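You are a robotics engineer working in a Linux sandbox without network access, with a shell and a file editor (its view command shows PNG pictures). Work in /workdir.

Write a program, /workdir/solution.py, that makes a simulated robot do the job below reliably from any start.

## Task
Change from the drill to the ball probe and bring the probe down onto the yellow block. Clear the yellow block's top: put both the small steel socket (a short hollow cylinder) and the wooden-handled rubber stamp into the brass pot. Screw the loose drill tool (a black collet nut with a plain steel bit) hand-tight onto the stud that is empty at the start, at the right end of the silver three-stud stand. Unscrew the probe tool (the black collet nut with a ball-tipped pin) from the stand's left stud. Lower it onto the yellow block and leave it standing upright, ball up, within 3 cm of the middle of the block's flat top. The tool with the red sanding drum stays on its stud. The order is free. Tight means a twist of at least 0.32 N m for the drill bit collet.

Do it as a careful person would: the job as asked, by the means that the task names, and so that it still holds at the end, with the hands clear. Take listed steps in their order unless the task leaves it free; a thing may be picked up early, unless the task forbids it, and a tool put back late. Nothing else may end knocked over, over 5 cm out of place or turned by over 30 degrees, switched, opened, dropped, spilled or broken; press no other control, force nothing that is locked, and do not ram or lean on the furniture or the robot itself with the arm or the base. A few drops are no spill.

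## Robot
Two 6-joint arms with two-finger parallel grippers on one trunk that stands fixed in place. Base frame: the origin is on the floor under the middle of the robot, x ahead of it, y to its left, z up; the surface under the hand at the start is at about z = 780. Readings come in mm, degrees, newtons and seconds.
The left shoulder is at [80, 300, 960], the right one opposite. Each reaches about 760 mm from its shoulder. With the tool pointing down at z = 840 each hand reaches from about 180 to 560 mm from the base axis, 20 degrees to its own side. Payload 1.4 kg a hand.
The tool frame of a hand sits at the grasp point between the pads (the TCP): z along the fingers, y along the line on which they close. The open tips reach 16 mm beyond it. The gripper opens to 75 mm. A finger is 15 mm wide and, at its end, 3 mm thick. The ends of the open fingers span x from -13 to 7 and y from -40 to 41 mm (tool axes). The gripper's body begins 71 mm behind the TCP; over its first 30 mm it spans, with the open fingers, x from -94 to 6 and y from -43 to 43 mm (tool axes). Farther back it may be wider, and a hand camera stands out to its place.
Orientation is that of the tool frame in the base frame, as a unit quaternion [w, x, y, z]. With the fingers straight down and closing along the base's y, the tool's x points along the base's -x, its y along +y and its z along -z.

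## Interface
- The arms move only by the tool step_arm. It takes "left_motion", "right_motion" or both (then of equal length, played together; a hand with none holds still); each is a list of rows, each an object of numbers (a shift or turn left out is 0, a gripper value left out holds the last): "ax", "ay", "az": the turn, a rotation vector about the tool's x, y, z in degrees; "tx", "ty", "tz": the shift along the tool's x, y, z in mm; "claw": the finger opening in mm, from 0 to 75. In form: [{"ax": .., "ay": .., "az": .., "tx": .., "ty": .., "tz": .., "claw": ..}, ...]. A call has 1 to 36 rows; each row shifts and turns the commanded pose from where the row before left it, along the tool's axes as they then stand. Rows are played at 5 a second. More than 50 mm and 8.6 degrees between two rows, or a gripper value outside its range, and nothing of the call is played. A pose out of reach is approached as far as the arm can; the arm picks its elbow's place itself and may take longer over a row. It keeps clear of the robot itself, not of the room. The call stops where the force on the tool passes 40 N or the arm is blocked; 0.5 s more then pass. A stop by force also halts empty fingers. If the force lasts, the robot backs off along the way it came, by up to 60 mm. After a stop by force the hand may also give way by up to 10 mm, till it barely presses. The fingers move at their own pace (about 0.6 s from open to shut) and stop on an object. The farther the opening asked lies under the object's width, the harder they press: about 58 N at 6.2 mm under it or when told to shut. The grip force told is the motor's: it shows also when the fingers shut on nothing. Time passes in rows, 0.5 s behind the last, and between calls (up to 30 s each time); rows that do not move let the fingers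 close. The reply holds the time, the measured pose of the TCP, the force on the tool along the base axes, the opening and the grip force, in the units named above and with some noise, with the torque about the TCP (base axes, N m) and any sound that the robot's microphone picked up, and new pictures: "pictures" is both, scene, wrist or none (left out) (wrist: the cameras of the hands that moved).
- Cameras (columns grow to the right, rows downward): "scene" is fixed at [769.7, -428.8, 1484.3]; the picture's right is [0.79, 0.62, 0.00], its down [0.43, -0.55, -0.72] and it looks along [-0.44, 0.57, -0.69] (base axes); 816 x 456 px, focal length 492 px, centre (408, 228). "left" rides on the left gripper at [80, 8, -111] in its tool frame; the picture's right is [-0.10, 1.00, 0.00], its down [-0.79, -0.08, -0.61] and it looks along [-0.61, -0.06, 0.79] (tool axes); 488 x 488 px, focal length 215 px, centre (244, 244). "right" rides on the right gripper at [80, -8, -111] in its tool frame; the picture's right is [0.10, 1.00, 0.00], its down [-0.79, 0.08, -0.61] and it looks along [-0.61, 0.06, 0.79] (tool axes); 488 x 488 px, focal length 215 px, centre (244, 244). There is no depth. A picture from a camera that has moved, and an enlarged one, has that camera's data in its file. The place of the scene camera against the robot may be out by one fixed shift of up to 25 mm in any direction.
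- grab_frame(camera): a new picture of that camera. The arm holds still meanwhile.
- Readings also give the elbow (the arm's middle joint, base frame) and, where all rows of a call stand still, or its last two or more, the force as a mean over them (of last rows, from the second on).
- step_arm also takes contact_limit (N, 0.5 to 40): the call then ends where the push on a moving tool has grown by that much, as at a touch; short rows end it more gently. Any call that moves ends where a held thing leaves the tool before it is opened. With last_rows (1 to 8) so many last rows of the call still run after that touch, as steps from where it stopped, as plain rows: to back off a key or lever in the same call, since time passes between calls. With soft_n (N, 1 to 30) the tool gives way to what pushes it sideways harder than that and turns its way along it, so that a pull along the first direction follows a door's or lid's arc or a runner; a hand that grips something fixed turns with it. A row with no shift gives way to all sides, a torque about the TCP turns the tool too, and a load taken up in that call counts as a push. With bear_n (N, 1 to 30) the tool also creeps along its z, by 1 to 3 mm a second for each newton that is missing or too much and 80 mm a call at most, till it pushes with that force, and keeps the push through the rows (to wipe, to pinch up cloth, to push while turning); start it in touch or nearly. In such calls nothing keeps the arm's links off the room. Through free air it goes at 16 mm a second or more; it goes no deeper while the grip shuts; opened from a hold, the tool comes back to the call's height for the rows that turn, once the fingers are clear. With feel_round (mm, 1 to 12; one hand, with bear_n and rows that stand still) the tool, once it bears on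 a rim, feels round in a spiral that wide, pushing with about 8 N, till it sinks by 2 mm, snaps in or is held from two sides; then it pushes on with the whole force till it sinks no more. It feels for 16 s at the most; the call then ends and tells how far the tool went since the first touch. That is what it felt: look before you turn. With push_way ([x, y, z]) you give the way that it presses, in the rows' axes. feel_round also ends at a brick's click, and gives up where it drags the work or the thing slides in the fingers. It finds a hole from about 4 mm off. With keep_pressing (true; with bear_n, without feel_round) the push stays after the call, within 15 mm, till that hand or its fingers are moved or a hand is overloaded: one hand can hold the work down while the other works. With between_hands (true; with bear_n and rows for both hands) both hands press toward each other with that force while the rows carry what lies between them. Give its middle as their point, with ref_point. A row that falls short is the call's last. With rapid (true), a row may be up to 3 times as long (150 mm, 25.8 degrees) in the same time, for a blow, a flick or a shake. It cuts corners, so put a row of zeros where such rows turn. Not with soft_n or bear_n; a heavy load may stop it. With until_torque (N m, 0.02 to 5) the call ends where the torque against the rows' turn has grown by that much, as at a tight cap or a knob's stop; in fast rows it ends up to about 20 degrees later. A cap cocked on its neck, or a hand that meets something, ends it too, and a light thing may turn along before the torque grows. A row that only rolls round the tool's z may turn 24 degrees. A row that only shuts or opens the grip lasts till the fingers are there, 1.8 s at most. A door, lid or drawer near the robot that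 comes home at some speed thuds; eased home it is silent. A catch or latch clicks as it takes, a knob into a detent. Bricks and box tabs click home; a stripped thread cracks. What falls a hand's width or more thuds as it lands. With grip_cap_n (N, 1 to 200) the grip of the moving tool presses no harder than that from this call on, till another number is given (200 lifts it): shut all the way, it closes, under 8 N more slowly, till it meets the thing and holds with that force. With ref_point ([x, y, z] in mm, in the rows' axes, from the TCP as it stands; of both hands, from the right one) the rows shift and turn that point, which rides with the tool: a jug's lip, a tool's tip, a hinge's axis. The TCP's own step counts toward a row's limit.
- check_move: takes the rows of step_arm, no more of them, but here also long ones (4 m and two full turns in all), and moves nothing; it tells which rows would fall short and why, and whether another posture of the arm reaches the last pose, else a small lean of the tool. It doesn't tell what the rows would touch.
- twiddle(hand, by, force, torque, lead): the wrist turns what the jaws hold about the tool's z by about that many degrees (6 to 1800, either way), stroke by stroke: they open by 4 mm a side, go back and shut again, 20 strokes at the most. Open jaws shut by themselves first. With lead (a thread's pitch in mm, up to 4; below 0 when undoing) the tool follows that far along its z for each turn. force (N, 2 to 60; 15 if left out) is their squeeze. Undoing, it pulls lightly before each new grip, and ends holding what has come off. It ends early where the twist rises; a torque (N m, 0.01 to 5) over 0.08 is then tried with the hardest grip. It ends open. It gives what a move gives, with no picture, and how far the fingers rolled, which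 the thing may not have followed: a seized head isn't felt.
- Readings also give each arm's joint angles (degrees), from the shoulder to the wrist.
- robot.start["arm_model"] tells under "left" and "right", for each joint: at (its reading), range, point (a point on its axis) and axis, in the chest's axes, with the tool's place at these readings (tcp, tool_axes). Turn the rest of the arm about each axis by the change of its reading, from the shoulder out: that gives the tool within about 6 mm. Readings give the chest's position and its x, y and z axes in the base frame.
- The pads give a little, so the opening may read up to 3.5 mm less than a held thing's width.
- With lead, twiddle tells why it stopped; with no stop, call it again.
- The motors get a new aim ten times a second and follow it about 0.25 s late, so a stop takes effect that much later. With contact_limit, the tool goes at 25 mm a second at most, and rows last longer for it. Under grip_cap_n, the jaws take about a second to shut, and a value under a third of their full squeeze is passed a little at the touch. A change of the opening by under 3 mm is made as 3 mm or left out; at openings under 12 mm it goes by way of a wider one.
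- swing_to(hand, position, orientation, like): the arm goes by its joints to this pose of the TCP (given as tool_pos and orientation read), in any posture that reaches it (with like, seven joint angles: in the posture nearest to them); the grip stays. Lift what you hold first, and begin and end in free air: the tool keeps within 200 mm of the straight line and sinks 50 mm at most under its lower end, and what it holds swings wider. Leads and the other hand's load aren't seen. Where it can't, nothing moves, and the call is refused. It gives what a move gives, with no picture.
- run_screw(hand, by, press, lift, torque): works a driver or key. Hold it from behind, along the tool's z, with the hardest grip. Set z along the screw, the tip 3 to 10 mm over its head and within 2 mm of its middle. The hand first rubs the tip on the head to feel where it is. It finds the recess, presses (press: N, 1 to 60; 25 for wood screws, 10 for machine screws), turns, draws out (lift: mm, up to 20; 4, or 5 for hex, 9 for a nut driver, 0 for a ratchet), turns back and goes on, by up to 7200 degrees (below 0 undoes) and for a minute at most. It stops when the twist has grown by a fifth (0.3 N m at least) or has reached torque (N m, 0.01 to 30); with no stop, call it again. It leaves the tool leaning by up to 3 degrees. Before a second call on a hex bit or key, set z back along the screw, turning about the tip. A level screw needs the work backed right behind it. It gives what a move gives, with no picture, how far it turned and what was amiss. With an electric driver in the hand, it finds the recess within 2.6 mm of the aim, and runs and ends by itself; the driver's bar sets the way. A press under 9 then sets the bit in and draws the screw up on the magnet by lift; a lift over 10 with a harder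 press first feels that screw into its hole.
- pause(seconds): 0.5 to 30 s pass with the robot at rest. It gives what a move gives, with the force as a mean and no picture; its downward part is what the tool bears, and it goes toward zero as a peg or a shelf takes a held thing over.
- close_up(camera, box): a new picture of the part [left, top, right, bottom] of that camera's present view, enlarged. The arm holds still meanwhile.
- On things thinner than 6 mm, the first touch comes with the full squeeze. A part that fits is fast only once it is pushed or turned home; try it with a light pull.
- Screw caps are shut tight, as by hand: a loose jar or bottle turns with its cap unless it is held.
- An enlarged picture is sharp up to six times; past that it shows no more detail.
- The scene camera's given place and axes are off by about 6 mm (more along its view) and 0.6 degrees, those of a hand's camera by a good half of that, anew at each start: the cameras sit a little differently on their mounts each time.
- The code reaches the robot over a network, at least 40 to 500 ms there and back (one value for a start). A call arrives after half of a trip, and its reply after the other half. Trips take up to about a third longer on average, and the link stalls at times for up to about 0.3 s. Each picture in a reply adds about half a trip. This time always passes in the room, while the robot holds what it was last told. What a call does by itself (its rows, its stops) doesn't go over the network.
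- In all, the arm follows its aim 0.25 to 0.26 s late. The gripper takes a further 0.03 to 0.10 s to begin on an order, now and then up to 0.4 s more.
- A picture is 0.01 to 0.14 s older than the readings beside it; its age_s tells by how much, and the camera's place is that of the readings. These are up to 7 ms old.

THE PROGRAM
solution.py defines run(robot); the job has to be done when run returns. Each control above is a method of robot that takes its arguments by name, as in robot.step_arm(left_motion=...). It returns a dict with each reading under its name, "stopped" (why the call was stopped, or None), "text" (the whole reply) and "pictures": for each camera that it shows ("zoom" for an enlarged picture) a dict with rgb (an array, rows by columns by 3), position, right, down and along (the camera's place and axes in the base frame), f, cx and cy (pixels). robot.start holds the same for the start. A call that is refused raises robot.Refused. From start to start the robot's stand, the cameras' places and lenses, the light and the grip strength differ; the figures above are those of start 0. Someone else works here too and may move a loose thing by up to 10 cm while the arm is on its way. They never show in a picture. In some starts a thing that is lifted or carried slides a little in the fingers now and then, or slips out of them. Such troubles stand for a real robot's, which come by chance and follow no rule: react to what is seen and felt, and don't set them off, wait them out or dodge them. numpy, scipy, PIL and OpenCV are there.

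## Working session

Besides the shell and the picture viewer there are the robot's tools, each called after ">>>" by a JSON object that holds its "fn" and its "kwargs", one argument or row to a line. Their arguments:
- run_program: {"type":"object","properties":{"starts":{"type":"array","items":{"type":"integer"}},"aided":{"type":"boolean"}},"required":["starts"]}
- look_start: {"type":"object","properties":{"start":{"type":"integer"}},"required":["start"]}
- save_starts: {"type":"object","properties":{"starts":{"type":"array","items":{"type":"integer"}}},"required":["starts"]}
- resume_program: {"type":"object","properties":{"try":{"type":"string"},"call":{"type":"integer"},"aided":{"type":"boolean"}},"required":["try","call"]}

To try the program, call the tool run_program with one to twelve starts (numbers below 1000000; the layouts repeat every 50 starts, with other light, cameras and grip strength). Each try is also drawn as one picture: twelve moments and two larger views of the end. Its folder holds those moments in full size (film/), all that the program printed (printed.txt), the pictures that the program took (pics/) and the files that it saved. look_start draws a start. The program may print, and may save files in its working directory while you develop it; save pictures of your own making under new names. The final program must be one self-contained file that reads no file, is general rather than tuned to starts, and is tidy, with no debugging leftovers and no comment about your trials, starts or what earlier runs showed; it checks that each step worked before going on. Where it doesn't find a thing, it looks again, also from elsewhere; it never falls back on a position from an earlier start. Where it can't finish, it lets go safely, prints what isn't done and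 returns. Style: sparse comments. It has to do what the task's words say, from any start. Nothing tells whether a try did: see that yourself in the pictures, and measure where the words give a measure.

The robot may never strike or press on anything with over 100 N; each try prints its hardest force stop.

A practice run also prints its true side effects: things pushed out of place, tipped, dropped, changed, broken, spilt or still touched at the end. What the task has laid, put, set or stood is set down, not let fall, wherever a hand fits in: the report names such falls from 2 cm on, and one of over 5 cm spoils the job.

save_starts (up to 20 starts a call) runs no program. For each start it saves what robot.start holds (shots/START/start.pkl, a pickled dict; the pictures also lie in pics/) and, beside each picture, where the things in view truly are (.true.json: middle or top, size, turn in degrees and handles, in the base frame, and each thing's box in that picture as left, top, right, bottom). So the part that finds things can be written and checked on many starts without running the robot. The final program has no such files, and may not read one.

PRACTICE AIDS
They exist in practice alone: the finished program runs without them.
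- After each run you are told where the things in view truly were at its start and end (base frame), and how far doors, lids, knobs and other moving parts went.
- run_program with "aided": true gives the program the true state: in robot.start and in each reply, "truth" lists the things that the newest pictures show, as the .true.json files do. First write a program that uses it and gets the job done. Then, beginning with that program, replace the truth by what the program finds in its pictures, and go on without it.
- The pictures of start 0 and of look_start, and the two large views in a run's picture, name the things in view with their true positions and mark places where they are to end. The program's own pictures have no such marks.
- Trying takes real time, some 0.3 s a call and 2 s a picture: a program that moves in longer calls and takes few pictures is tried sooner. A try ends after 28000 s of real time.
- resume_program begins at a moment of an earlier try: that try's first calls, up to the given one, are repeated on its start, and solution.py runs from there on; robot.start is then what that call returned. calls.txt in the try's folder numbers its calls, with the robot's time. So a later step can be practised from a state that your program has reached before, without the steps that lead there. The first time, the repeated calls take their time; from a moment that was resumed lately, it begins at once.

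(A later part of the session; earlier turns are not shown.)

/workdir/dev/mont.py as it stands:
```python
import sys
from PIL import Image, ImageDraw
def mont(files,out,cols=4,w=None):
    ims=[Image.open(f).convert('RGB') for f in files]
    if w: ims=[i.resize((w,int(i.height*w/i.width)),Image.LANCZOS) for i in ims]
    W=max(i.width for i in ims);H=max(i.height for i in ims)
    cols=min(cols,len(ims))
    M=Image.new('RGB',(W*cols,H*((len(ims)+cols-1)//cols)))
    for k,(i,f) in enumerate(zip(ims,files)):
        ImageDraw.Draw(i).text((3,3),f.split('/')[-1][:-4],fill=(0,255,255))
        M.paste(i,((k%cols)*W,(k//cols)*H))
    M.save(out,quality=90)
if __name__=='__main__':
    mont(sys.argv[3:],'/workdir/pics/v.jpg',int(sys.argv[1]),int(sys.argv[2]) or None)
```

>>> {"fn": "run_program", "kwargs": {
  "starts": [94,95,96,97,98,99,131,133,135,137,151,156]
}}

```text
start 94: the program ran to its end; ended at 729 s after 383 calls; force stops 0; side effects: none; picture: runs/039_start94/film.png
truly, at the start (base frame, mm): socket middle [630.0, 144.0, 852.0], turned -90.0 degrees; brass oil pot middle [650.0, -120.0, 820.0], turned -90.0 degrees; rubber stamp middle [630.0, 78.0, 872.0], turned -90.0 degrees; right collet stud middle [450.0, -5.0, 809.0], turned -90.0 degrees; left collet stud middle [450.0, 165.0, 809.0], turned -90.0 degrees; ball probe collet middle [450.0, 165.0, 853.0], turned -90.0 degrees; yellow block top top [630.0, 110.0, 835.0], turned 0.0 degrees; sanding block middle [430.0, 480.0, 795.0], turned -80.0 degrees; sanding drum collet middle [450.0, 80.0, 853.0], turned -90.0 degrees; drill bit collet middle [540.0, -110.0, 817.0], turned -90.0 degrees; small yellow block middle [628.0, 110.0, 813.0], turned 0.0 degrees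; index card middle [560.0, 640.0, 781.0], turned -95.0 degrees; molded cover middle [730.0, 570.0, 797.0], turned -86.0 degrees
truly, at the end (base frame, mm): socket middle [680.0, -118.0, 798.0], turned -92.0 degrees; brass oil pot middle [656.0, -120.0, 820.0], turned -89.0 degrees; rubber stamp middle [643.0, -121.0, 842.0], turned -107.0 degrees; right collet stud middle [450.0, -5.0, 809.0], turned -90.0 degrees; left collet stud middle [450.0, 165.0, 809.0], turned -90.0 degrees; ball probe collet middle [639.0, 115.0, 873.0], turned -89.0 degrees; yellow block top top [630.0, 110.0, 835.0], turned 0.0 degrees; sanding drum collet middle [450.0, 80.0, 853.0], turned -90.0 degrees; drill bit collet middle [450.0, -5.0, 853.0], turned -18.0 degrees; small yellow block middle [628.0, 110.0, 813.0], turned 0.0 degrees

start 95: the program ran to its end; ended at 621 s after 363 calls; force stops 0; side effects: none; picture: runs/039_start95/film.png
truly, at the start (base frame, mm): socket middle [630.0, 144.0, 852.0], turned -90.0 degrees; brass oil pot middle [650.0, -120.0, 820.0], turned -90.0 degrees; rubber stamp middle [630.0, 78.0, 872.0], turned -90.0 degrees; right collet stud middle [450.0, -5.0, 809.0], turned -90.0 degrees; left collet stud middle [450.0, 165.0, 809.0], turned -90.0 degrees; ball probe collet middle [450.0, 165.0, 853.0], turned -90.0 degrees; yellow block top top [630.0, 110.0, 835.0], turned 0.0 degrees; sanding block middle [430.0, 480.0, 795.0], turned -80.0 degrees; sanding drum collet middle [450.0, 80.0, 853.0], turned -90.0 degrees; drill bit collet middle [540.0, -110.0, 817.0], turned -90.0 degrees; small yellow block middle [628.0, 110.0, 813.0], turned 0.0 degrees; sponge middle [430.0, 630.0, 796.0]; index card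 middle [560.0, 640.0, 781.0], turned -95.0 degrees; molded cover middle [730.0, 570.0, 797.0], turned -86.0 degrees; plastic offcut middle [825.0, 350.0, 786.0], turned -90.0 degrees
truly, at the end (base frame, mm): socket middle [681.0, -113.0, 798.0], turned -147.0 degrees; brass oil pot middle [658.0, -119.0, 820.0], turned -89.0 degrees; rubber stamp middle [646.0, -122.0, 841.0], turned -106.0 degrees; right collet stud middle [450.0, -5.0, 809.0], turned -90.0 degrees; left collet stud middle [450.0, 165.0, 809.0], turned -90.0 degrees; ball probe collet middle [633.0, 107.0, 873.0], turned -94.0 degrees; yellow block top top [630.0, 110.0, 835.0], turned 0.0 degrees; sanding block middle [430.0, 480.0, 795.0], turned -80.0 degrees; sanding drum collet middle [450.0, 80.0, 853.0], turned -90.0 degrees; sponge middle [430.0, 630.0, 796.0]; drill bit collet middle [450.0, -5.0, 853.0], turned -14.0 degrees; index card middle [560.0, 640.0, 781.0], turned -95.0 degrees; small yellow block middle [628.0, 110.0, 813.0], turned 0.0 degrees

start 96: the program ran to its end; ended at 655 s after 384 calls; force stops 0; side effects: none; picture: runs/039_start96/film.png
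truly, at the start (base frame, mm): socket middle [630.0, 144.0, 852.0], turned -90.0 degrees; brass oil pot middle [650.0, -120.0, 820.0], turned -90.0 degrees; rubber stamp middle [630.0, 78.0, 872.0], turned -90.0 degrees; right collet stud middle [450.0, -5.0, 809.0], turned -90.0 degrees; left collet stud middle [450.0, 165.0, 809.0], turned -90.0 degrees; ball probe collet middle [450.0, 165.0, 853.0], turned -90.0 degrees; yellow block top top [630.0, 110.0, 835.0], turned 0.0 degrees; sanding block middle [430.0, 480.0, 795.0], turned -80.0 degrees; sanding drum collet middle [450.0, 80.0, 853.0], turned -90.0 degrees; drill bit collet middle [540.0, -110.0, 817.0], turned -90.0 degrees; small yellow block middle [628.0, 110.0, 813.0], turned 0.0 degrees; sponge middle [430.0, 630.0, 796.0]; index card middle [560.0, 640.0, 781.0], turned -95.0 degrees; molded cover middle [730.0, 570.0, 797.0], turned -86.0 degrees
truly, at the end (base frame, mm): socket middle [673.0, -112.0, 798.0], turned -124.0 degrees; brass oil pot middle [652.0, -121.0, 820.0], turned -89.0 degrees; rubber stamp middle [641.0, -126.0, 842.0], turned -105.0 degrees; right collet stud middle [450.0, -5.0, 809.0], turned -90.0 degrees; left collet stud middle [450.0, 165.0, 809.0], turned -90.0 degrees; ball probe collet middle [634.0, 109.0, 873.0], turned -82.0 degrees; yellow block top top [630.0, 110.0, 835.0], turned 0.0 degrees; sanding block middle [430.0, 480.0, 795.0], turned -80.0 degrees; sanding drum collet middle [450.0, 80.0, 853.0], turned -90.0 degrees; sponge middle [430.0, 630.0, 796.0]; drill bit collet middle [450.0, -5.0, 853.0], turned -18.0 degrees; index card middle [560.0, 640.0, 781.0], turned -95.0 degrees; small yellow block middle [628.0, 110.0, 813.0], turned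 0.0 degrees

start 97: the program ran to its end; ended at 585 s after 375 calls; force stops 0; side effects: none; picture: runs/039_start97/film.png
truly, at the start (base frame, mm): socket middle [630.0, 144.0, 852.0], turned -90.0 degrees; brass oil pot middle [650.0, -120.0, 820.0], turned -90.0 degrees; rubber stamp middle [630.0, 78.0, 872.0], turned -90.0 degrees; right collet stud middle [450.0, -5.0, 809.0], turned -90.0 degrees; left collet stud middle [450.0, 165.0, 809.0], turned -90.0 degrees; ball probe collet middle [450.0, 165.0, 853.0], turned -90.0 degrees; sanding block middle [430.0, 480.0, 795.0], turned -80.0 degrees; sanding drum collet middle [450.0, 80.0, 853.0], turned -90.0 degrees; drill bit collet middle [540.0, -110.0, 817.0], turned -90.0 degrees; small yellow block middle [628.0, 110.0, 813.0], turned 0.0 degrees; sponge middle [430.0, 630.0, 796.0]; index card middle [560.0, 640.0, 781.0], turned -95.0 degrees; molded cover middle [730.0, 570.0, 797.0], turned -86.0 degrees
truly, at the end (base frame, mm): socket middle [680.0, -111.0, 798.0], turned -104.0 degrees; brass oil pot middle [657.0, -117.0, 820.0], turned -91.0 degrees; rubber stamp middle [649.0, -116.0, 847.0], turned -106.0 degrees; right collet stud middle [450.0, -5.0, 809.0], turned -90.0 degrees; left collet stud middle [450.0, 165.0, 809.0], turned -90.0 degrees; ball probe collet middle [635.0, 107.0, 873.0], turned -95.0 degrees; yellow block top top [630.0, 110.0, 835.0], turned 0.0 degrees; sanding block middle [430.0, 480.0, 795.0], turned -80.0 degrees; sanding drum collet middle [450.0, 80.0, 853.0], turned -90.0 degrees; sponge middle [430.0, 630.0, 796.0]; drill bit collet middle [450.0, -5.0, 853.0], turned -19.0 degrees; index card middle [560.0,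 640.0, 781.0], turned -95.0 degrees; small yellow block middle [628.0, 110.0, 813.0], turned 0.0 degrees

start 98: the program ran to its end; ended at 664 s after 387 calls; force stops 0; side effects: none; picture: runs/039_start98/film.png
truly, at the start (base frame, mm): socket middle [630.0, 144.0, 852.0], turned -90.0 degrees; brass oil pot middle [650.0, -120.0, 820.0], turned -90.0 degrees; rubber stamp middle [630.0, 78.0, 872.0], turned -90.0 degrees; right collet stud middle [450.0, -5.0, 809.0], turned -90.0 degrees; left collet stud middle [450.0, 165.0, 809.0], turned -90.0 degrees; ball probe collet middle [450.0, 165.0, 853.0], turned -90.0 degrees; yellow block top top [630.0, 110.0, 835.0], turned 0.0 degrees; sanding block middle [430.0, 480.0, 795.0], turned -80.0 degrees; sanding drum collet middle [450.0, 80.0, 853.0], turned -90.0 degrees; drill bit collet middle [540.0, -110.0, 817.0], turned -90.0 degrees; small yellow block middle [628.0, 110.0, 813.0], turned 0.0 degrees; index card middle [560.0, 640.0, 781.0], turned -95.0 degrees; molded cover middle [730.0, 570.0, 797.0], turned -86.0 degrees
truly, at the end (base frame, mm): socket middle [671.0, -114.0, 798.0], turned -130.0 degrees; brass oil pot middle [657.0, -119.0, 820.0], turned -89.0 degrees; rubber stamp middle [644.0, -123.0, 845.0], turned -104.0 degrees; right collet stud middle [450.0, -5.0, 809.0], turned -90.0 degrees; left collet stud middle [450.0, 165.0, 809.0], turned -90.0 degrees; ball probe collet middle [636.0, 110.0, 873.0], turned -119.0 degrees; yellow block top top [630.0, 110.0, 835.0], turned 0.0 degrees; sanding drum collet middle [450.0, 80.0, 853.0], turned -90.0 degrees; drill bit collet middle [450.0, -5.0, 853.0], turned -19.0 degrees; small yellow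 block middle [628.0, 110.0, 813.0], turned 0.0 degrees

start 99: the program ran to its end; ended at 600 s after 375 calls; force stops 0; side effects: none; picture: runs/039_start99/film.png
truly, at the start (base frame, mm): socket middle [630.0, 144.0, 852.0], turned -90.0 degrees; brass oil pot middle [650.0, -120.0, 820.0], turned -90.0 degrees; rubber stamp middle [630.0, 78.0, 872.0], turned -90.0 degrees; right collet stud middle [450.0, -5.0, 809.0], turned -90.0 degrees; left collet stud middle [450.0, 165.0, 809.0], turned -90.0 degrees; ball probe collet middle [450.0, 165.0, 853.0], turned -90.0 degrees; yellow block top top [630.0, 110.0, 835.0], turned 0.0 degrees; sanding block middle [430.0, 480.0, 795.0], turned -80.0 degrees; sanding drum collet middle [450.0, 80.0, 853.0], turned -90.0 degrees; drill bit collet middle [540.0, -110.0, 817.0], turned -90.0 degrees; small yellow block middle [628.0, 110.0, 813.0], turned 0.0 degrees; sponge middle [430.0, 630.0, 796.0]; index card middle [560.0, 640.0, 781.0], turned -95.0 degrees; molded cover middle [730.0, 570.0, 797.0], turned -86.0 degrees; plastic offcut middle [825.0, 350.0, 786.0], turned -90.0 degrees
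truly, at the end (base frame, mm): socket middle [672.0, -111.0, 798.0], turned -123.0 degrees; brass oil pot middle [654.0, -119.0, 820.0], turned -90.0 degrees; rubber stamp middle [642.0, -125.0, 844.0], turned -102.0 degrees; right collet stud middle [450.0, -5.0, 809.0], turned -90.0 degrees; left collet stud middle [450.0, 165.0, 809.0], turned -90.0 degrees; ball probe collet middle [637.0, 112.0, 873.0], turned -99.0 degrees; yellow block top top [630.0, 110.0, 835.0], turned 0.0 degrees; sanding block middle [430.0, 480.0, 795.0], turned -80.0 degrees; sanding drum collet middle [450.0, 80.0, 853.0], turned -90.0 degrees; sponge middle [430.0, 630.0, 796.0]; drill bit collet middle [450.0, -5.0, 853.0], turned -15.0 degrees; index card middle [560.0, 640.0, 781.0], turned -95.0 degrees; small yellow block middle [628.0, 110.0, 813.0], turned 0.0 degrees

start 131: the program ran to its end; ended at 685 s after 422 calls; force stops 0; side effects: none; picture: runs/039_start131/film.png
truly, at the start (base frame, mm): socket middle [680.0, 144.0, 852.0], turned -90.0 degrees; brass oil pot middle [700.0, -120.0, 820.0], turned -90.0 degrees; rubber stamp middle [680.0, 78.0, 872.0], turned -90.0 degrees; right collet stud middle [500.0, -5.0, 809.0], turned -90.0 degrees; left collet stud middle [500.0, 165.0, 809.0], turned -90.0 degrees; ball probe collet middle [500.0, 165.0, 853.0], turned -90.0 degrees; yellow block top top [680.0, 110.0, 835.0], turned 0.0 degrees; sanding block middle [480.0, 480.0, 795.0], turned -80.0 degrees; sanding drum collet middle [500.0, 80.0, 853.0], turned -90.0 degrees; drill bit collet middle [590.0, -110.0, 817.0], turned -90.0 degrees; small yellow block middle [678.0, 110.0, 813.0], turned 0.0 degrees; sponge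 middle [480.0, 630.0, 796.0]; index card middle [610.0, 640.0, 781.0], turned -95.0 degrees
truly, at the end (base frame, mm): socket middle [723.0, -103.0, 799.0], turned -123.0 degrees; brass oil pot middle [706.0, -116.0, 820.0], turned -91.0 degrees; rubber stamp middle [695.0, -125.0, 844.0], turned -133.0 degrees; right collet stud middle [500.0, -5.0, 809.0], turned -90.0 degrees; left collet stud middle [500.0, 165.0, 809.0], turned -90.0 degrees; ball probe collet middle [687.0, 108.0, 873.0], turned -99.0 degrees; yellow block top top [680.0, 110.0, 835.0], turned 0.0 degrees; sanding block middle [480.0, 480.0, 795.0], turned -80.0 degrees; sponge middle [480.0, 630.0, 796.0]; sanding drum collet middle [500.0, 80.0, 853.0], turned -90.0 degrees; drill bit collet middle [500.0, -5.0, 853.0], turned -8.0 degrees

start 133: the program ran to its end; ended at 821 s after 400 calls; force stops 0; side effects: none; picture: runs/039_start133/film.png
truly, at the start (base frame, mm): socket middle [630.0, 194.0, 852.0], turned -90.0 degrees; brass oil pot middle [650.0, -70.0, 820.0], turned -90.0 degrees; rubber stamp middle [630.0, 128.0, 872.0], turned -90.0 degrees; right collet stud middle [450.0, 45.0, 809.0], turned -90.0 degrees; left collet stud middle [450.0, 215.0, 809.0], turned -90.0 degrees; ball probe collet middle [450.0, 215.0, 853.0], turned -90.0 degrees; sanding drum collet middle [450.0, 130.0, 853.0], turned -90.0 degrees; sanding block middle [430.0, 530.0, 795.0], turned -80.0 degrees; small yellow block middle [628.0, 160.0, 813.0], turned 0.0 degrees; drill bit collet middle [540.0, -60.0, 817.0], turned -90.0 degrees; sponge middle [430.0, 680.0, 796.0]; index card middle [560.0, 690.0, 781.0], turned -95.0 degrees
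truly, at the end (base frame, mm): socket middle [675.0, -63.0, 798.0], turned -135.0 degrees; brass oil pot middle [654.0, -70.0, 820.0], turned -88.0 degrees; rubber stamp middle [641.0, -73.0, 842.0], turned -110.0 degrees; right collet stud middle [450.0, 45.0, 809.0], turned -90.0 degrees; left collet stud middle [450.0, 215.0, 809.0], turned -90.0 degrees; ball probe collet middle [634.0, 159.0, 873.0], turned -79.0 degrees; yellow block top top [630.0, 160.0, 835.0], turned 0.0 degrees; sanding block middle [430.0, 530.0, 795.0], turned -80.0 degrees; sanding drum collet middle [450.0, 130.0, 853.0], turned -90.0 degrees; drill bit collet middle [450.0, 45.0, 853.0], turned -19.0 degrees; sponge middle [430.0, 680.0, 796.0]; small yellow block middle [628.0, 160.0, 813.0], turned 0.0 degrees

start 135: the program ran to its end; ended at 676 s after 404 calls; force stops 0; side effects: none; picture: runs/039_start135/film.png
truly, at the start (base frame, mm): socket middle [680.0, 144.0, 852.0], turned -90.0 degrees; brass oil pot middle [700.0, -120.0, 820.0], turned -90.0 degrees; rubber stamp middle [680.0, 78.0, 872.0], turned -90.0 degrees; right collet stud middle [500.0, -5.0, 809.0], turned -90.0 degrees; left collet stud middle [500.0, 165.0, 809.0], turned -90.0 degrees; ball probe collet middle [500.0, 165.0, 853.0], turned -90.0 degrees; yellow block top top [680.0, 110.0, 835.0], turned 0.0 degrees; sanding block middle [480.0, 480.0, 795.0], turned -80.0 degrees; sanding drum collet middle [500.0, 80.0, 853.0], turned -90.0 degrees; drill bit collet middle [590.0, -110.0, 817.0], turned -90.0 degrees; small yellow block middle [678.0, 110.0, 813.0], turned 0.0 degrees; sponge middle [480.0, 630.0, 796.0]; index card middle [610.0, 640.0, 781.0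], turned -95.0 degrees
truly, at the end (base frame, mm): socket middle [728.0, -113.0, 798.0], turned -125.0 degrees; brass oil pot middle [704.0, -121.0, 820.0], turned -88.0 degrees; rubber stamp middle [692.0, -125.0, 841.0], turned -135.0 degrees; right collet stud middle [500.0, -5.0, 809.0], turned -90.0 degrees; left collet stud middle [500.0, 165.0, 809.0], turned -90.0 degrees; ball probe collet middle [691.0, 107.0, 873.0], turned -95.0 degrees; yellow block top top [680.0, 110.0, 835.0], turned 0.0 degrees; sanding block middle [480.0, 480.0, 795.0], turned -80.0 degrees; sanding drum collet middle [500.0, 80.0, 853.0], turned -90.0 degrees; sponge middle [480.0, 630.0, 796.0]; drill bit collet middle [500.0, -5.0, 853.0], turned -12.0 degrees

start 137: the program ran to its end; ended at 683 s after 391 calls; force stops 0; side effects: none; picture: runs/039_start137/film.png
truly, at the start (base frame, mm): socket middle [630.0, 194.0, 852.0], turned -90.0 degrees; brass oil pot middle [650.0, -70.0, 820.0], turned -90.0 degrees; rubber stamp middle [630.0, 128.0, 872.0], turned -90.0 degrees; right collet stud middle [450.0, 45.0, 809.0], turned -90.0 degrees; left collet stud middle [450.0, 215.0, 809.0], turned -90.0 degrees; ball probe collet middle [450.0, 215.0, 853.0], turned -90.0 degrees; yellow block top top [630.0, 160.0, 835.0], turned 0.0 degrees; sanding drum collet middle [450.0, 130.0, 853.0], turned -90.0 degrees; sanding block middle [430.0, 530.0, 795.0], turned -80.0 degrees; small yellow block middle [628.0, 160.0, 813.0], turned 0.0 degrees; drill bit collet middle [540.0, -60.0, 817.0], turned -90.0 degrees; sponge middle [430.0, 680.0, 796.0]; index card middle [560.0, 690.0, 781.0], turned -95.0 degrees
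truly, at the end (base frame, mm): socket middle [679.0, -62.0, 798.0], turned -136.0 degrees; brass oil pot middle [656.0, -69.0, 820.0], turned -89.0 degrees; rubber stamp middle [649.0, -70.0, 847.0], turned -105.0 degrees; right collet stud middle [450.0, 45.0, 809.0], turned -90.0 degrees; left collet stud middle [450.0, 215.0, 809.0], turned -90.0 degrees; ball probe collet middle [634.0, 159.0, 873.0], turned -83.0 degrees; yellow block top top [630.0, 160.0, 835.0], turned 0.0 degrees; sanding block middle [430.0, 530.0, 795.0], turned -80.0 degrees; sanding drum collet middle [450.0, 130.0, 853.0], turned -90.0 degrees; drill bit collet middle [450.0, 45.0, 853.0], turned -20.0 degrees; sponge middle [430.0, 680.0, 796.0]; small yellow block middle [628.0, 160.0, 813.0], turned 0.0 degrees

start 151: the program ran to its end; ended at 1028 s after 538 calls; force stops 0; side effects: none; picture: runs/039_start151/film.png
truly, at the start (base frame, mm): socket middle [680.0, 144.0, 852.0], turned -90.0 degrees; brass oil pot middle [700.0, -120.0, 820.0], turned -90.0 degrees; rubber stamp middle [680.0, 78.0, 872.0], turned -90.0 degrees; right collet stud middle [500.0, -5.0, 809.0], turned -90.0 degrees; left collet stud middle [500.0, 165.0, 809.0], turned -90.0 degrees; ball probe collet middle [500.0, 165.0, 853.0], turned -90.0 degrees; yellow block top top [680.0, 110.0, 835.0], turned 0.0 degrees; sanding block middle [480.0, 480.0, 795.0], turned -80.0 degrees; sanding drum collet middle [500.0, 80.0, 853.0], turned -90.0 degrees; drill bit collet middle [590.0, -110.0, 817.0], turned -90.0 degrees; small yellow block middle [678.0, 110.0, 813.0], turned 0.0 degrees; sponge middle [480.0, 630.0, 796.0]; index card middle [610.0, 640.0,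 781.0], turned -95.0 degrees
truly, at the end (base frame, mm): socket middle [697.0, 121.0, 846.0], turned -109.0 degrees; brass oil pot middle [707.0, -121.0, 820.0], turned -87.0 degrees; rubber stamp middle [706.0, -121.0, 841.0], turned -134.0 degrees; right collet stud middle [500.0, -5.0, 809.0], turned -90.0 degrees; left collet stud middle [500.0, 165.0, 809.0], turned -90.0 degrees; ball probe collet middle [678.0, 103.0, 877.0], turned -94.0 degrees; yellow block top top [680.0, 110.0, 835.0], turned 0.0 degrees; sanding block middle [480.0, 480.0, 795.0], turned -80.0 degrees; sponge middle [480.0, 630.0, 796.0]; sanding drum collet middle [500.0, 80.0, 853.0], turned -90.0 degrees; drill bit collet middle [500.0, -5.0, 853.0], turned -9.0 degrees
Not done: put the socket into the pot (the socket is out of reach).
Not done: stand the probe tool on the block (the probe tool lies where it cannot be stood up).

start 156: the program ran to its end; ended at 713 s after 410 calls; force stops 0; side effects: none; picture: runs/039_start156/film.png
truly, at the start (base frame, mm): socket middle [680.0, 144.0, 852.0], turned -90.0 degrees; brass oil pot middle [700.0, -120.0, 820.0], turned -90.0 degrees; rubber stamp middle [680.0, 78.0, 872.0], turned -90.0 degrees; right collet stud middle [500.0, -5.0, 809.0], turned -90.0 degrees; left collet stud middle [500.0, 165.0, 809.0], turned -90.0 degrees; ball probe collet middle [500.0, 165.0, 853.0], turned -90.0 degrees; yellow block top top [680.0, 110.0, 835.0], turned 0.0 degrees; sanding block middle [480.0, 480.0, 795.0], turned -80.0 degrees; sanding drum collet middle [500.0, 80.0, 853.0], turned -90.0 degrees; drill bit collet middle [590.0, -110.0, 817.0], turned -90.0 degrees; small yellow block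 middle [678.0, 110.0, 813.0], turned 0.0 degrees; sponge middle [480.0, 630.0, 796.0]; index card middle [610.0, 640.0, 781.0], turned -95.0 degrees
truly, at the end (base frame, mm): socket middle [729.0, -114.0, 798.0], turned -125.0 degrees; brass oil pot middle [706.0, -122.0, 820.0], turned -89.0 degrees; rubber stamp middle [694.0, -127.0, 841.0], turned -135.0 degrees; right collet stud middle [500.0, -5.0, 809.0], turned -90.0 degrees; left collet stud middle [500.0, 165.0, 809.0], turned -90.0 degrees; ball probe collet middle [687.0, 106.0, 873.0], turned -120.0 degrees; yellow block top top [680.0, 110.0, 835.0], turned 0.0 degrees; sanding block middle [480.0, 480.0, 795.0], turned -80.0 degrees; sponge middle [480.0, 630.0, 796.0]; sanding drum collet middle [500.0, 80.0, 853.0], turned -90.0 degrees; drill bit collet middle [500.0, -5.0, 853.0], turned -11.0 degrees
```

```bash
cd /workdir; grep -E "^X!|^X~|BUG" runs/039_start*/log.txt | grep -vE "carry:|pass_over:|put_in_pot:|move_probe:" | cut -c1-150; awk '/X> put_in_pot socket/{f=1} f' runs/039_start151/log.txt | grep -v "^   detect.*share 0.[0-4]" | grep -v close_up | cut -c1-190 | head -110
```

```text
runs/039_start135/log.txt:X~ expect 14.4 of 22.0 settle pick
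runs/039_start137/log.txt:X~ expect 11.2 of 22.0 settle pick
runs/039_start151/log.txt:X! set_down: the socket cannot be set down at [625.   8. 823.]
runs/039_start151/log.txt:X! set_down: the socket cannot be set down at [625.   8. 823.]
runs/039_start151/log.txt:X! set_down: the socket was not where it had been
runs/039_start151/log.txt:X! pick: the fingers missed the socket
runs/039_start151/log.txt:X! set_down: the socket cannot be set down at [625.   8. 823.]
runs/039_start151/log.txt:X! set_down: the socket cannot be set down at [707. 128. 842.]
runs/039_start151/log.txt:X! set_down: the socket cannot be set down at [635. 103. 831.]
runs/039_start151/log.txt:X! set_down: the socket cannot be set down at [660.  78. 829.]
runs/039_start151/log.txt:X! set_down: the socket cannot be set down at [660. 103. 831.]
runs/039_start151/log.txt:X! set_down: the socket cannot be set down at [660. 128. 833.]
runs/039_start151/log.txt:X! set_down: the socket cannot be set down at [685.  53. 827.]
runs/039_start151/log.txt:X! set_down: the socket cannot be set down at [685.  78. 829.]
runs/039_start151/log.txt:X! set_down: the socket cannot be set down at [685. 103. 831.]
runs/039_start151/log.txt:X! set_down: the socket cannot be set down at [685. 128. 833.]
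runs/039_start151/log.txt:X! set_down: the socket cannot be set down at [685. 153. 835.]
runs/039_start151/log.txt:X! set_down: the socket cannot be set down at [710.  78. 829.]
runs/039_start151/log.txt:X! set_down: the socket cannot be set down at [710. 103. 831.]
runs/039_start151/log.txt:X! set_down: the socket cannot be set down at [710. 128. 833.]
runs/039_start151/log.txt:X! set_down: the socket cannot be set down at [735. 103. 831.]
runs/039_start151/log.txt:X! set_down: the socket cannot be set down at [625.   8. 823.]
runs/039_start151/log.txt:X! set_down: the socket cannot be set down at [707. 128. 842.]
runs/039_start151/log.txt:X! set_down: the socket cannot be set down at [635. 103. 831.]
runs/039_start151/log.txt:X! set_down: the socket cannot be set down at [660.  78. 829.]
runs/039_start151/log.txt:X! set_down: the socket cannot be set down at [660. 103. 831.]
runs/039_start151/log.txt:X! set_down: the socket cannot be set down at [660. 128. 833.]
runs/039_start151/log.txt:X! set_down: the socket cannot be set down at [685.  53. 827.]
runs/039_start151/log.txt:X! set_down: the socket cannot be set down at [685.  78. 829.]
runs/039_start151/log.txt:X! set_down: the socket cannot be set down at [685. 103. 831.]
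runs/039_start151/log.txt:X! set_down: the socket cannot be set down at [685. 128. 833.]
runs/039_start151/log.txt:X! set_down: the socket cannot be set down at [685. 153. 835.]
runs/039_start151/log.txt:X! set_down: the socket cannot be set down at [710.  78. 829.]
runs/039_start151/log.txt:X! set_down: the socket cannot be set down at [710. 103. 831.]
runs/039_start151/log.txt:X! set_down: the socket cannot be set down at [710. 128. 833.]
runs/039_start151/log.txt:X! set_down: the socket cannot be set down at [735. 103. 831.]
runs/039_start151/log.txt:X! set_down: the socket cannot be set down at [707. 128. 842.]
runs/039_start151/log.txt:X! set_down: the socket cannot be set down at [635. 103. 831.]
runs/039_start151/log.txt:X! set_down: the socket cannot be set down at [660.  78. 829.]
runs/039_start151/log.txt:X! set_down: the socket cannot be set down at [660. 103. 831.]
runs/039_start151/log.txt:X! set_down: the socket cannot be set down at [660. 128. 833.]
runs/039_start151/log.txt:X! set_down: the socket cannot be set down at [685.  53. 827.]
runs/039_start151/log.txt:X! set_down: the socket cannot be set down at [685.  78. 829.]
runs/039_start151/log.txt:X! set_down: the socket cannot be set down at [685. 103. 831.]
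runs/039_start151/log.txt:X! set_down: the socket cannot be set down at [685. 128. 833.]
runs/039_start151/log.txt:X! set_down: the socket cannot be set down at [685. 153. 835.]
runs/039_start151/log.txt:X! set_down: the socket cannot be set down at [710.  78. 829.]
runs/039_start151/log.txt:X! set_down: the socket cannot be set down at [710. 103. 831.]
runs/039_start151/log.txt:X! set_down: the socket cannot be set down at [710. 128. 833.]
runs/039_start151/log.txt:X! set_down: the socket cannot be set down at [735. 103. 831.]
runs/039_start151/log.txt:X~ expect 12.3 of 22.0 settle pick
runs/039_start151/log.txt:X! set_down: the probe tool was not where it had been
runs/039_start151/log.txt:X! stand_up: the probe tool lies where it cannot be stood up
runs/039_start151/log.txt:X! stand_up: the probe tool lies where it cannot be stood up
runs/039_start151/log.txt:X! stand_up: the probe tool lies where it cannot be stood up
runs/039_start151/log.txt:X! stand_up: the probe tool lies where it cannot be stood up
runs/039_start151/log.txt:X! stand_up: the probe tool lies where it cannot be stood up
runs/039_start151/log.txt:X! pick: the socket was not where it had been
runs/039_start151/log.txt:X! search: the socket was not found
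runs/039_start151/log.txt:X! stand_up: the probe tool lies where it cannot be stood up
runs/039_start151/log.txt:X! stand_up: the probe tool lies where it cannot be stood up
runs/039_start151/log.txt:X! stand_up: the probe tool lies where it cannot be stood up
runs/039_start151/log.txt:X! stand_up: the probe tool lies where it cannot be stood up
runs/039_start151/log.txt:X! stand_up: the probe tool lies where it cannot be stood up
runs/039_start94/log.txt:X! pick: the socket was not where it had been
runs/039_start96/log.txt:X~ expect 16.5 of 22.0 settle put_in_pot
runs/039_start98/log.txt:X! pick: the socket was not where it had been
X> put_in_pot socket
X> search brass pot
X> search socket
X> pass_over socket
X> carry socket
X> pick socket
#121 t=231.4 step_arm r n=18   p=[302.4, -354.6, 984.5] F=[1.3, 1.2, -0.2] M=[-0.08, -0.04, 0.06] w=59.1 g=0.1
#122 t=235.6 step_arm l n=18 [39.8]  p=[683.3, 154.3, 890.9] F=[-0.7, 0.7, 1.0] M=[0.02, 0.09, 0.0] w=40.0 g=0.0
#124 t=237.0 pause r n=0  {'seconds': 0.7} p=[302.2, -354.8, 984.4] F=[1.9, 0.6, 0.8] M=[0.03, -0.04, 0.04] w=59.1 g=0.1
   detect[32] socket [683.5 132.5 842.6] [ 4.7 -0.2  0. ] share 0.90 0.4s
#126 t=238.4 step_arm l n=1   p=[680.2, 145.8, 890.7] F=[1.4, -0.6, -1.9] M=[-0.01, -0.04, 0.0] w=40.0 g=0.1
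#127 t=239.6 step_arm l n=3   p=[679.8, 147.4, 880.3] F=[12.3, -2.7, 1.0] M=[0.05, 0.09, 0.03] w=40.0 g=0.1
#128 t=240.5 step_arm l n=1   p=[679.0, 145.9, 872.5] F=[6.9, -1.2, 1.8] M=[0.02, 0.08, 0.01] w=40.0 g=0.0
#130 t=241.9 pause r n=0  {'seconds': 0.7} p=[302.1, -354.8, 984.3] F=[1.3, 0.1, 0.8] M=[0.0, -0.01, 0.04] w=59.1 g=0.0
   detect[33] socket [683.8 133.4 842.7] [ 4.6 -0.3  0. ] share 0.95 0.3s
#132 t=243.5 step_arm l n=3   p=[676.4, 146.5, 855.7] F=[3.9, -1.0, 1.0] M=[0.02, 0.16, -0.01] w=40.0 g=0.1
#133 t=244.3 step_arm l n=1   p=[676.8, 147.8, 855.1] F=[-3.2, 0.1, 2.0] M=[0.0, 0.03, 0.0] w=40.0 g=0.0
#134 t=245.7 step_arm l n=2 [0.0]  p=[677.0, 147.7, 855.2] F=[-1.0, 0.4, 0.9] M=[0.06, 0.09, -0.03] w=16.2 g=58.8
#135 t=247.1 step_arm l n=4   p=[675.6, 148.1, 869.8] F=[-0.4, -0.1, -3.0] M=[0.03, -0.05, 0.0] w=16.2 g=59.1
   fit[34] socket [11.2  0.2 23.3] [ -30.1 -127.4   14.3] moved [-0.3 -0.5  1.  -0.1  0.2  0.1] share 0.92
X> set_down
#137 t=252.1 step_arm l n=19   p=[622.4, 27.5, 871.6] F=[-10.5, 4.6, -0.6] M=[0.04, 0.0, 0.03] w=15.7 g=59.0
   fit[35] socket [11.2  0.4 23.2] [ -30.8 -129.9   13.6] moved [-0.   0.2 -0.   0.1 -2.5 -0.1] share 0.48
   detect[36] socket [22.3  0.6 32.1] [-20.6 -92.8  21.8] share 0.73 0.2s
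X! set_down: the socket cannot be set down at [625.   8. 823.]
X! carry: the socket cannot be set down at [625.   8. 823.]
X! pass_over: the socket cannot be set down at [625.   8. 823.]
X! put_in_pot: the socket cannot be set down at [625.   8. 823.]
X> back_off
#139 t=255.1 step_arm l n=6   p=[616.2, 30.5, 924.9] F=[-0.8, -0.3, -2.8] M=[0.0, -0.09, 0.04] w=15.7 g=59.0
X> put_in_pot socket
X> search brass pot
X> search socket
X> pass_over socket
X> carry socket
X> set_down
X! set_down: the socket cannot be set down at [625.   8. 823.]
X! carry: the socket cannot be set down at [625.   8. 823.]
X! pass_over: the socket cannot be set down at [625.   8. 823.]
X! put_in_pot: the socket cannot be set down at [625.   8. 823.]
X> back_off
#140 t=257.4 step_arm l n=1   p=[615.9, 30.1, 929.5] F=[-11.4, 5.2, -4.1] M=[-0.06, -0.1, 0.06] w=15.7 g=59.3
X> let_go
X> set_down
#141 t=262.3 step_arm l n=20   p=[673.9, 161.0, 898.8] F=[3.5, -0.2, 1.1] M=[0.02, 0.08, 0.02] w=15.7 g=58.7
#143 t=263.8 pause r n=0  {'seconds': 0.7} p=[301.6, -355.1, 984.3] F=[0.7, -0.3, -0.3] M=[0.02, 0.02, 0.06] w=59.1 g=0.1
   fit[37] socket [22.6  0.9 31.3] [-20.2 -91.5  22. ] moved [ 0.3  0.3 -0.8 -0.   1.4  0.1] share 0.75
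#145 t=266.6 step_arm l n=8   p=[676.2, 165.4, 881.8] F=[-6.3, -0.8, -0.4] M=[0.04, -0.03, 0.08] w=15.7 g=58.6
#146 t=267.4 step_arm l n=1   p=[676.3, 164.9, 878.8] F=[0.2, -1.0, 1.7] M=[0.02, 0.07, 0.05] w=15.7 g=58.8
#147 t=268.2 step_arm l n=1   p=[675.8, 165.1, 870.9] F=[3.4, 0.4, 0.5] M=[0.03, 0.1, 0.08] w=15.7 g=59.2
#148 t=269.0 step_arm l n=1   p=[676.3, 165.1, 869.8] F=[-2.5, -0.5, 2.5] M=[0.04, 0.08, 0.09] w=15.7 g=59.4
#149 t=269.8 step_arm l n=1   p=[676.3, 165.3, 867.0] F=[-0.4, 0.3, 1.3] M=[0.07, 0.07, 0.03] w=15.7 g=59.0
#150 t=270.6 step_arm l n=1   p=[676.6, 164.9, 863.8] F=[-0.1, 0.1, 1.7] M=[0.02, 0.06, 0.02] w=15.7 g=58.8
#151 t=271.4 step_arm l n=1   p=[677.7, 164.7, 863.3] F=[-1.9, -0.4, 2.4] M=[0.01, 0.1, 0.05] w=15.7 g=59.3
#152 t=272.3 step_arm l n=1   p=[678.6, 164.6, 863.3] F=[-3.8, 0.2, 0.5] M=[-0.03, -0.06, 0.03] w=15.7 g=59.0
#153 t=273.1 step_arm l n=1   p=[678.6, 164.2, 863.0] F=[0.4, -0.6, 2.3] M=[-0.01, 0.1, 0.03] w=15.7 g=58.8
#154 t=273.8 step_arm l n=1   p=[678.9, 164.2, 862.2] F=[-2.8, -0.1, 3.9] M=[-0.05, 0.13, 0.02] w=15.7 g=58.9
X< feel [19.6 16.4]
#155 t=274.6 step_arm l n=1   p=[679.0, 163.0, 863.1] F=[4.3, 0.5, -0.4] M=[-0.06, -0.13, -0.01] w=15.7 g=58.6
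X> release 16 41.0
#156 t=275.8 step_arm l n=2 [31.7]  p=[676.2, 164.4, 858.2] F=[-1.8, 0.1, 0.7] M=[-0.05, -0.06, -0.05] w=31.6 g=0.1
#157 t=277.2 step_arm l n=4   p=[676.0, 164.8, 885.3] F=[7.0, -1.3, -3.6] M=[-0.04, -0.16, -0.05] w=31.6 g=0.1
X! set_down: the socket was not where it had been
X> put_in_pot socket
X> search brass pot
X> search socket
#159 grab_frame {'camera': 'left'}
   detect[40] socket [690.4 233.2 841.8] [4.8 0.1 0. ] share 0.61 0.5s
   detect[42] socket lying [672.6 224.  841.8] [  3.2  -2.5 -36.9] share 0.65 0.8s
   detect[43] socket lying [673.2 224.6 841.5] [  3.2  -2.2 -36.3] share 0.70 0.3s
   detect[44] socket [689.9 233.4 841.4] [ 4.8 -0.1  0. ] share 0.68 0.2s
   detect[45] socket [689.7 210.3 840.4] [ 4.  -0.2  0. ] share 0.71 0.2s
   detect[47] socket lying [702.6 238.4 848.9] [  3.3  -4.8 -18. ] share 0.77 0.2s
#165 t=286.1 step_arm l n=20   p=[288.6, 361.3, 983.6] F=[2.4, 0.6, 0.1] M=[-0.02, -0.1, -0.06] w=31.6 g=0.0
   detect[55] socket lying [682.7 144.1 834.7] [  7.2  -5.9 100.4] share 0.89 1.4s
   detect[56] socket lying [681.6 142.1 836.3] [ 6.  -5.1 98.8] share 0.83 0.3s
#176 t=299.5 step_arm r n=20   p=[559.3, 63.3, 972.0] F=[-8.3, -6.4, -2.5] M=[0.05, -0.05, -0.01] w=59.1 g=0.1
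   detect[61] socket lying [678.8 141.  839.2] [ 4.9 -3.9 96.6] share 0.89 0.4s
X> pass_over socket
X> carry socket
X> pick socket
#181 t=314.6 step_arm r n=20   p=[304.4, -354.7, 984.8] F=[2.7, 0.5, 1.4] M=[-0.02, 0.03, 0.04] w=59.1 g=0.1
#182 t=318.9 step_arm l n=18 [46.0]  p=[675.0, 165.8, 877.8] F=[-10.2, 1.9, -1.1] M=[0.02, 0.05, 0.0] w=45.6 g=0.0
#184 t=320.3 pause r n=0  {'seconds': 0.7} p=[304.2, -354.6, 984.6] F=[2.3, -0.9, 0.4] M=[0.0, -0.01, 0.02] w=59.1 g=0.1
   detect[65] socket lying [683.3 136.4 842. ] [ 5.7 -5.1 97.8] share 0.90 0.7s
#186 t=322.2 step_arm l n=2   p=[677.0, 150.0, 886.8] F=[-6.8, 1.5, -0.9] M=[-0.01, -0.02, -0.04] w=45.6 g=0.0
#187 t=323.2 step_arm l n=2   p=[675.5, 151.3, 872.6] F=[3.2, 0.0, 1.6] M=[-0.02, 0.08, -0.08] w=45.6 g=0.1
#188 t=324.0 step_arm l n=1   p=[674.8, 152.0, 864.8] F=[-6.7, 1.1, 0.2] M=[-0.03, -0.02, -0.04] w=45.6 g=0.0
   detect[66] socket lying [683.3 137.3 841.7] [ 5.6 -5.2 98.1] share 0.91 0.4s
#190 t=325.6 step_arm l n=2   p=[674.4, 151.7, 855.9] F=[4.1, -0.3, 1.0] M=[-0.03, 0.09, -0.03] w=45.6 g=0.2
#191 t=326.4 step_arm l n=1   p=[674.3, 152.2, 849.5] F=[7.9, -1.7, 2.7] M=[0.0, 0.15, -0.05] w=45.6 g=0.1
#192 t=327.8 step_arm l n=2 [0.0]  p=[674.8, 151.7, 849.0] F=[-0.1, 0.9, 0.5] M=[-0.02, 0.02, 0.01] w=0.0 g=44.4
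#193 t=329.2 step_arm l n=2 [42.0]  p=[674.9, 151.9, 849.0] F=[-3.8, 1.3, 0.7] M=[-0.02, 0.05, 0.0] w=42.3 g=0.0
X! pick: the fingers missed the socket
X! carry: the fingers missed the socket
X! pass_over: the fingers missed the socket
X! put_in_pot: the fingers missed the socket
X> back_off
#194 t=331.2 step_arm l n=7   p=[674.2, 152.3, 901.0] F=[0.9, -0.4, 0.5] M=[-0.02, 0.02, -0.01] w=42.3 g=0.1
X> let_go
X> put_in_pot socket
X> search brass pot
X> search socket
   detect[70] socket lying [723.2 117.8 832.4] [  3.3   0.8 -59.6] share 0.76 1.5s
   detect[71] socket lying [706.2 128.  841.8] [  5.6   4.6 -55.6] share 1.00 0.4s
#199 t=340.2 step_arm l n=18   p=[287.7, 363.2, 982.4] F=[3.6, -0.2, 1.1] M=[-0.06, -0.06, 0.0] w=42.3 g=0.1
   detect[76] socket [695.3 130.9 833.5] [ 4.8  0.1 -0. ] share 0.50 0.5s
   detect[78] socket lying [706.5 134.  833.9] [  3.9  -5.4 124.3] share 0.79 1.5s
   detect[79] socket lying [702.  129.7 839.9] [  6.8  -6.8 125.9] share 0.70 0.4s
#207 t=353.3 step_arm r n=20   p=[556.4, 67.7, 975.5] F=[-7.4, -5.0, -2.5] M=[0.03, -0.03, 0.0] w=59.1 g=0.0
```

View /workdir/runs/039_start151/film.png

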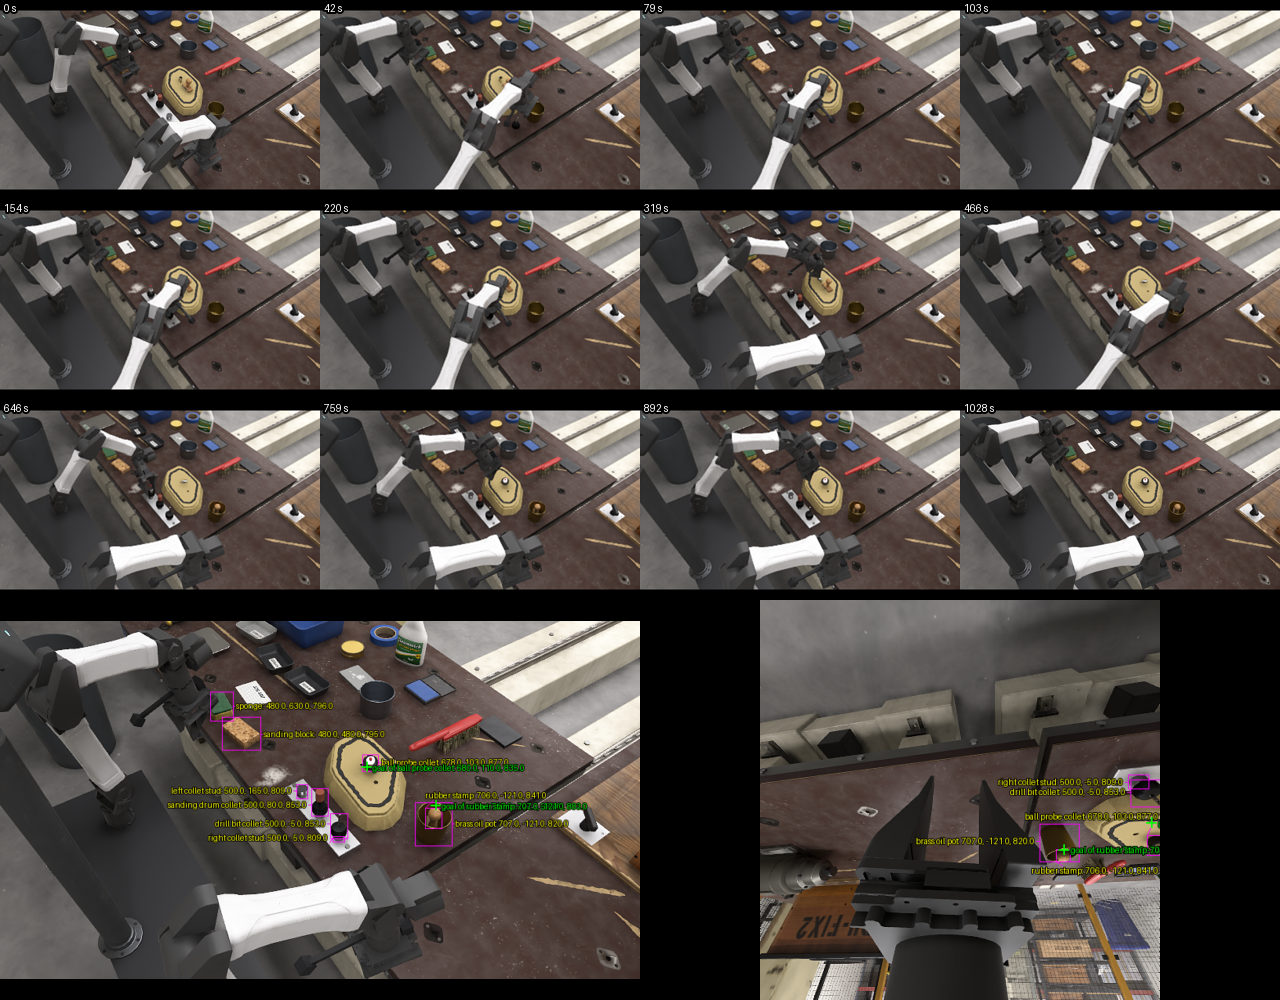

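```bash
cd /workdir; R=runs/039_start151; awk '/^#207 /{f=1} f' $R/log.txt | grep -v "^   detect.*share 0.[0-5]" | grep -v close_up | grep -v "cannot be set down" | grep -v "^X> set_down" | cut -c1-170 | head -60; python dev/mont.py 3 440 $R/fit03[3-7]_*.jpg $R/fit066_*.jpg
```

```text
#207 t=353.3 step_arm r n=20   p=[556.4, 67.7, 975.5] F=[-7.4, -5.0, -2.5] M=[0.03, -0.03, 0.0] w=59.1 g=0.0
   detect[85] socket lying [702.  130.8 840. ] [  4.4  -5.7 122.7] share 0.85 0.3s
X> pass_over socket
X> carry socket
X> pick socket
#210 t=366.8 step_arm r n=20   p=[305.0, -356.5, 983.0] F=[2.7, -0.9, 2.3] M=[-0.02, 0.04, 0.06] w=59.1 g=0.0
#211 t=371.3 step_arm l n=19 [46.0]  p=[700.7, 153.5, 879.9] F=[-1.2, 0.7, 0.2] M=[0.0, 0.07, 0.0] w=46.2 g=0.1
   detect[86] socket lying [707.7 127.6 841.7] [  4.9  -6.6 123.6] share 0.88 0.7s
#213 t=372.9 step_arm l n=1   p=[699.6, 139.9, 885.8] F=[1.8, 0.0, 0.3] M=[-0.03, 0.04, -0.06] w=46.2 g=0.1
#214 t=373.9 step_arm l n=2   p=[699.4, 143.3, 868.3] F=[-10.4, 2.6, -0.1] M=[0.05, -0.06, 0.04] w=46.2 g=0.0
#215 t=374.7 step_arm l n=1   p=[697.6, 141.0, 862.6] F=[-0.7, 0.5, 1.2] M=[0.03, 0.06, -0.06] w=46.2 g=0.1
   detect[87] socket lying [707.3 127.8 841.9] [  5.   -6.4 123.9] share 0.84 0.4s
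#217 t=376.3 step_arm l n=2   p=[698.6, 141.7, 855.0] F=[-3.3, -0.5, 1.2] M=[0.07, 0.08, 0.02] w=46.2 g=0.0
#218 t=377.1 step_arm l n=1   p=[699.8, 142.0, 847.4] F=[2.5, -1.4, 2.1] M=[0.03, 0.06, 0.0] w=46.2 g=0.0
#219 t=378.3 step_arm l n=2 [0.0]  p=[700.2, 141.4, 846.5] F=[-5.2, 1.4, 2.3] M=[0.03, -0.01, 0.01] w=21.8 g=58.4
#220 t=379.7 step_arm l n=4   p=[696.0, 142.2, 854.6] F=[-2.2, 0.8, -3.1] M=[0.02, -0.07, 0.01] w=21.8 g=59.3
   fit[88] socket [ 7.5  0.2 16.9] [-132.3  -50.7   74.1] moved [ 0.3  0.2  0.  -0.2  3.6  0.1] share 0.41
X> back_off
#222 t=383.1 step_arm l n=7   p=[698.1, 141.2, 913.5] F=[2.6, -1.0, -0.5] M=[0.02, -0.06, -0.03] w=21.6 g=58.5
X> let_go
X> put_in_pot socket
X> search brass pot
X> search socket
X> pass_over socket
X> carry socket
X> back_off
#223 t=394.6 step_arm l n=2   p=[689.4, 144.0, 920.7] F=[6.7, -2.1, -1.2] M=[0.03, -0.09, -0.04] w=21.6 g=57.7
X> let_go
X> let_go
X> put_in_pot stamp
X> search brass pot
X> search stamp
X> pass_over stamp
X> carry stamp
X> pick stamp
#224 t=408.3 step_arm l n=13 [53.5]  p=[683.8, 80.4, 930.4] F=[5.9, -2.1, 0.3] M=[0.04, 0.06, 0.06] w=53.5 g=0.0
   detect[90] stamp [685.3  66.7 835.3] [ 4.6  1.2 -2.1] share 0.87 0.8s
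#226 t=410.5 step_arm l n=3   p=[685.6, 76.3, 909.3] F=[0.8, -0.3, 1.1] M=[0.09, 0.01, 0.02] w=53.5 g=0.0
#227 t=411.4 step_arm l n=1   p=[683.9, 76.7, 896.8] F=[-4.3, 2.1, 1.3] M=[0.04, -0.03, 0.04] w=53.5 g=0.0
   detect[91] stamp [683.8  68.3 836.6] [ 5.4  1.7 -0.9] share 0.92 0.5s
#229 t=413.1 step_arm l n=2   p=[683.0, 76.3, 889.3] F=[0.9, -1.3, 1.3] M=[0.01, 0.06, -0.02] w=53.5 g=0.1
#230 t=414.0 step_arm l n=1   p=[681.8, 76.7, 880.7] F=[-10.5, 4.6, 0.4] M=[-0.07, -0.06, -0.03] w=53.5 g=0.1
#231 t=415.2 step_arm l n=2 [0.0]  p=[681.6, 76.9, 879.3] F=[-6.8, 3.5, -0.8] M=[-0.06, -0.02, -0.05] w=29.7 g=59.1
#232 t=416.6 step_arm l n=4   p=[678.8, 78.3, 887.6] F=[-1.1, 1.1, -3.0] M=[-0.05, -0.07, 0.02] w=29.7 g=59.0
   fit[92] stamp [42.3  1.2 34.2] [ -19.1 -119.7   12. ] moved [-0.9 -1.3  0.3  0.3 -0.5  0.6] share 0.89
#234 t=419.3 step_arm l n=7   p=[637.3, 31.3, 900.3] F=[10.2, -2.8, -0.7] M=[-0.01, 0.08, 0.05] w=29.7 g=59.2
   fit[93] stamp [42.4  1.1 33.9] [ -19.4 -119.5   12.3] moved [ 0.1 -0.1 -0.3 -0.4  0.2 -0.1] share 0.97
#236 t=420.8 step_arm l n=3   p=[636.6, 32.5, 891.0] F=[0.6, -0.5, 1.2] M=[0.07, 0.02, 0.01] w=29.7 g=59.2
#237 t=421.6 step_arm l n=1   p=[635.7, 32.7, 886.5] F=[0.6, -1.4, 1.0] M=[0.08, 0.05, 0.02] w=29.7 g=59.1
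#238 t=422.4 step_arm l n=1   p=[635.9, 32.6, 883.2] F=[-6.3, 1.8, 1.4] M=[0.04, 0.05, -0.02] w=29.7 g=59.2
#239 t=423.2 step_arm l n=1   p=[636.3, 32.8, 879.9] F=[0.9, -0.7, 2.0] M=[0.06, 0.05, -0.01] w=29.7 g=58.6
#240 t=424.0 step_arm l n=1   p=[636.6, 32.9, 875.8] F=[-0.9, 0.1, 0.9] M=[0.06, 0.08, 0.01] w=29.7 g=59.0
#241 t=424.8 step_arm l n=1   p=[637.7, 32.1, 875.6] F=[-1.0, -0.8, 2.1] M=[0.05, 0.07, 0.02] w=29.7 g=58.9
#242 t=425.6 step_arm l n=1   p=[639.2, 31.8, 875.5] F=[0.2, -0.6, 2.6] M=[0.07, 0.1, 0.03] w=29.7 g=59.1
#243 t=426.4 step_arm l n=1   p=[640.7, 31.2, 875.1] F=[-0.3, -0.7, 2.2] M=[0.12, 0.11, 0.06] w=29.7 g=58.8
#244 t=427.2 step_arm l n=1   p=[642.0, 30.2, 875.4] F=[-0.1, -0.4, 3.9] M=[0.1, 0.1, 0.0] w=29.7 g=58.7
X< feel [15.4 16.6]
#245 t=428.0 step_arm l n=1   p=[642.0, 30.1, 875.7] F=[-5.4, 1.1, -0.6] M=[-0.01, -0.15, -0.02] w=29.7 g=58.9
X> release 16 46.7
#246 t=429.1 step_arm l n=2 [45.7]  p=[639.3, 31.2, 873.3] F=[-7.0, 1.5, -0.2] M=[-0.06, -0.08, 0.03] w=45.6 g=0.0
```

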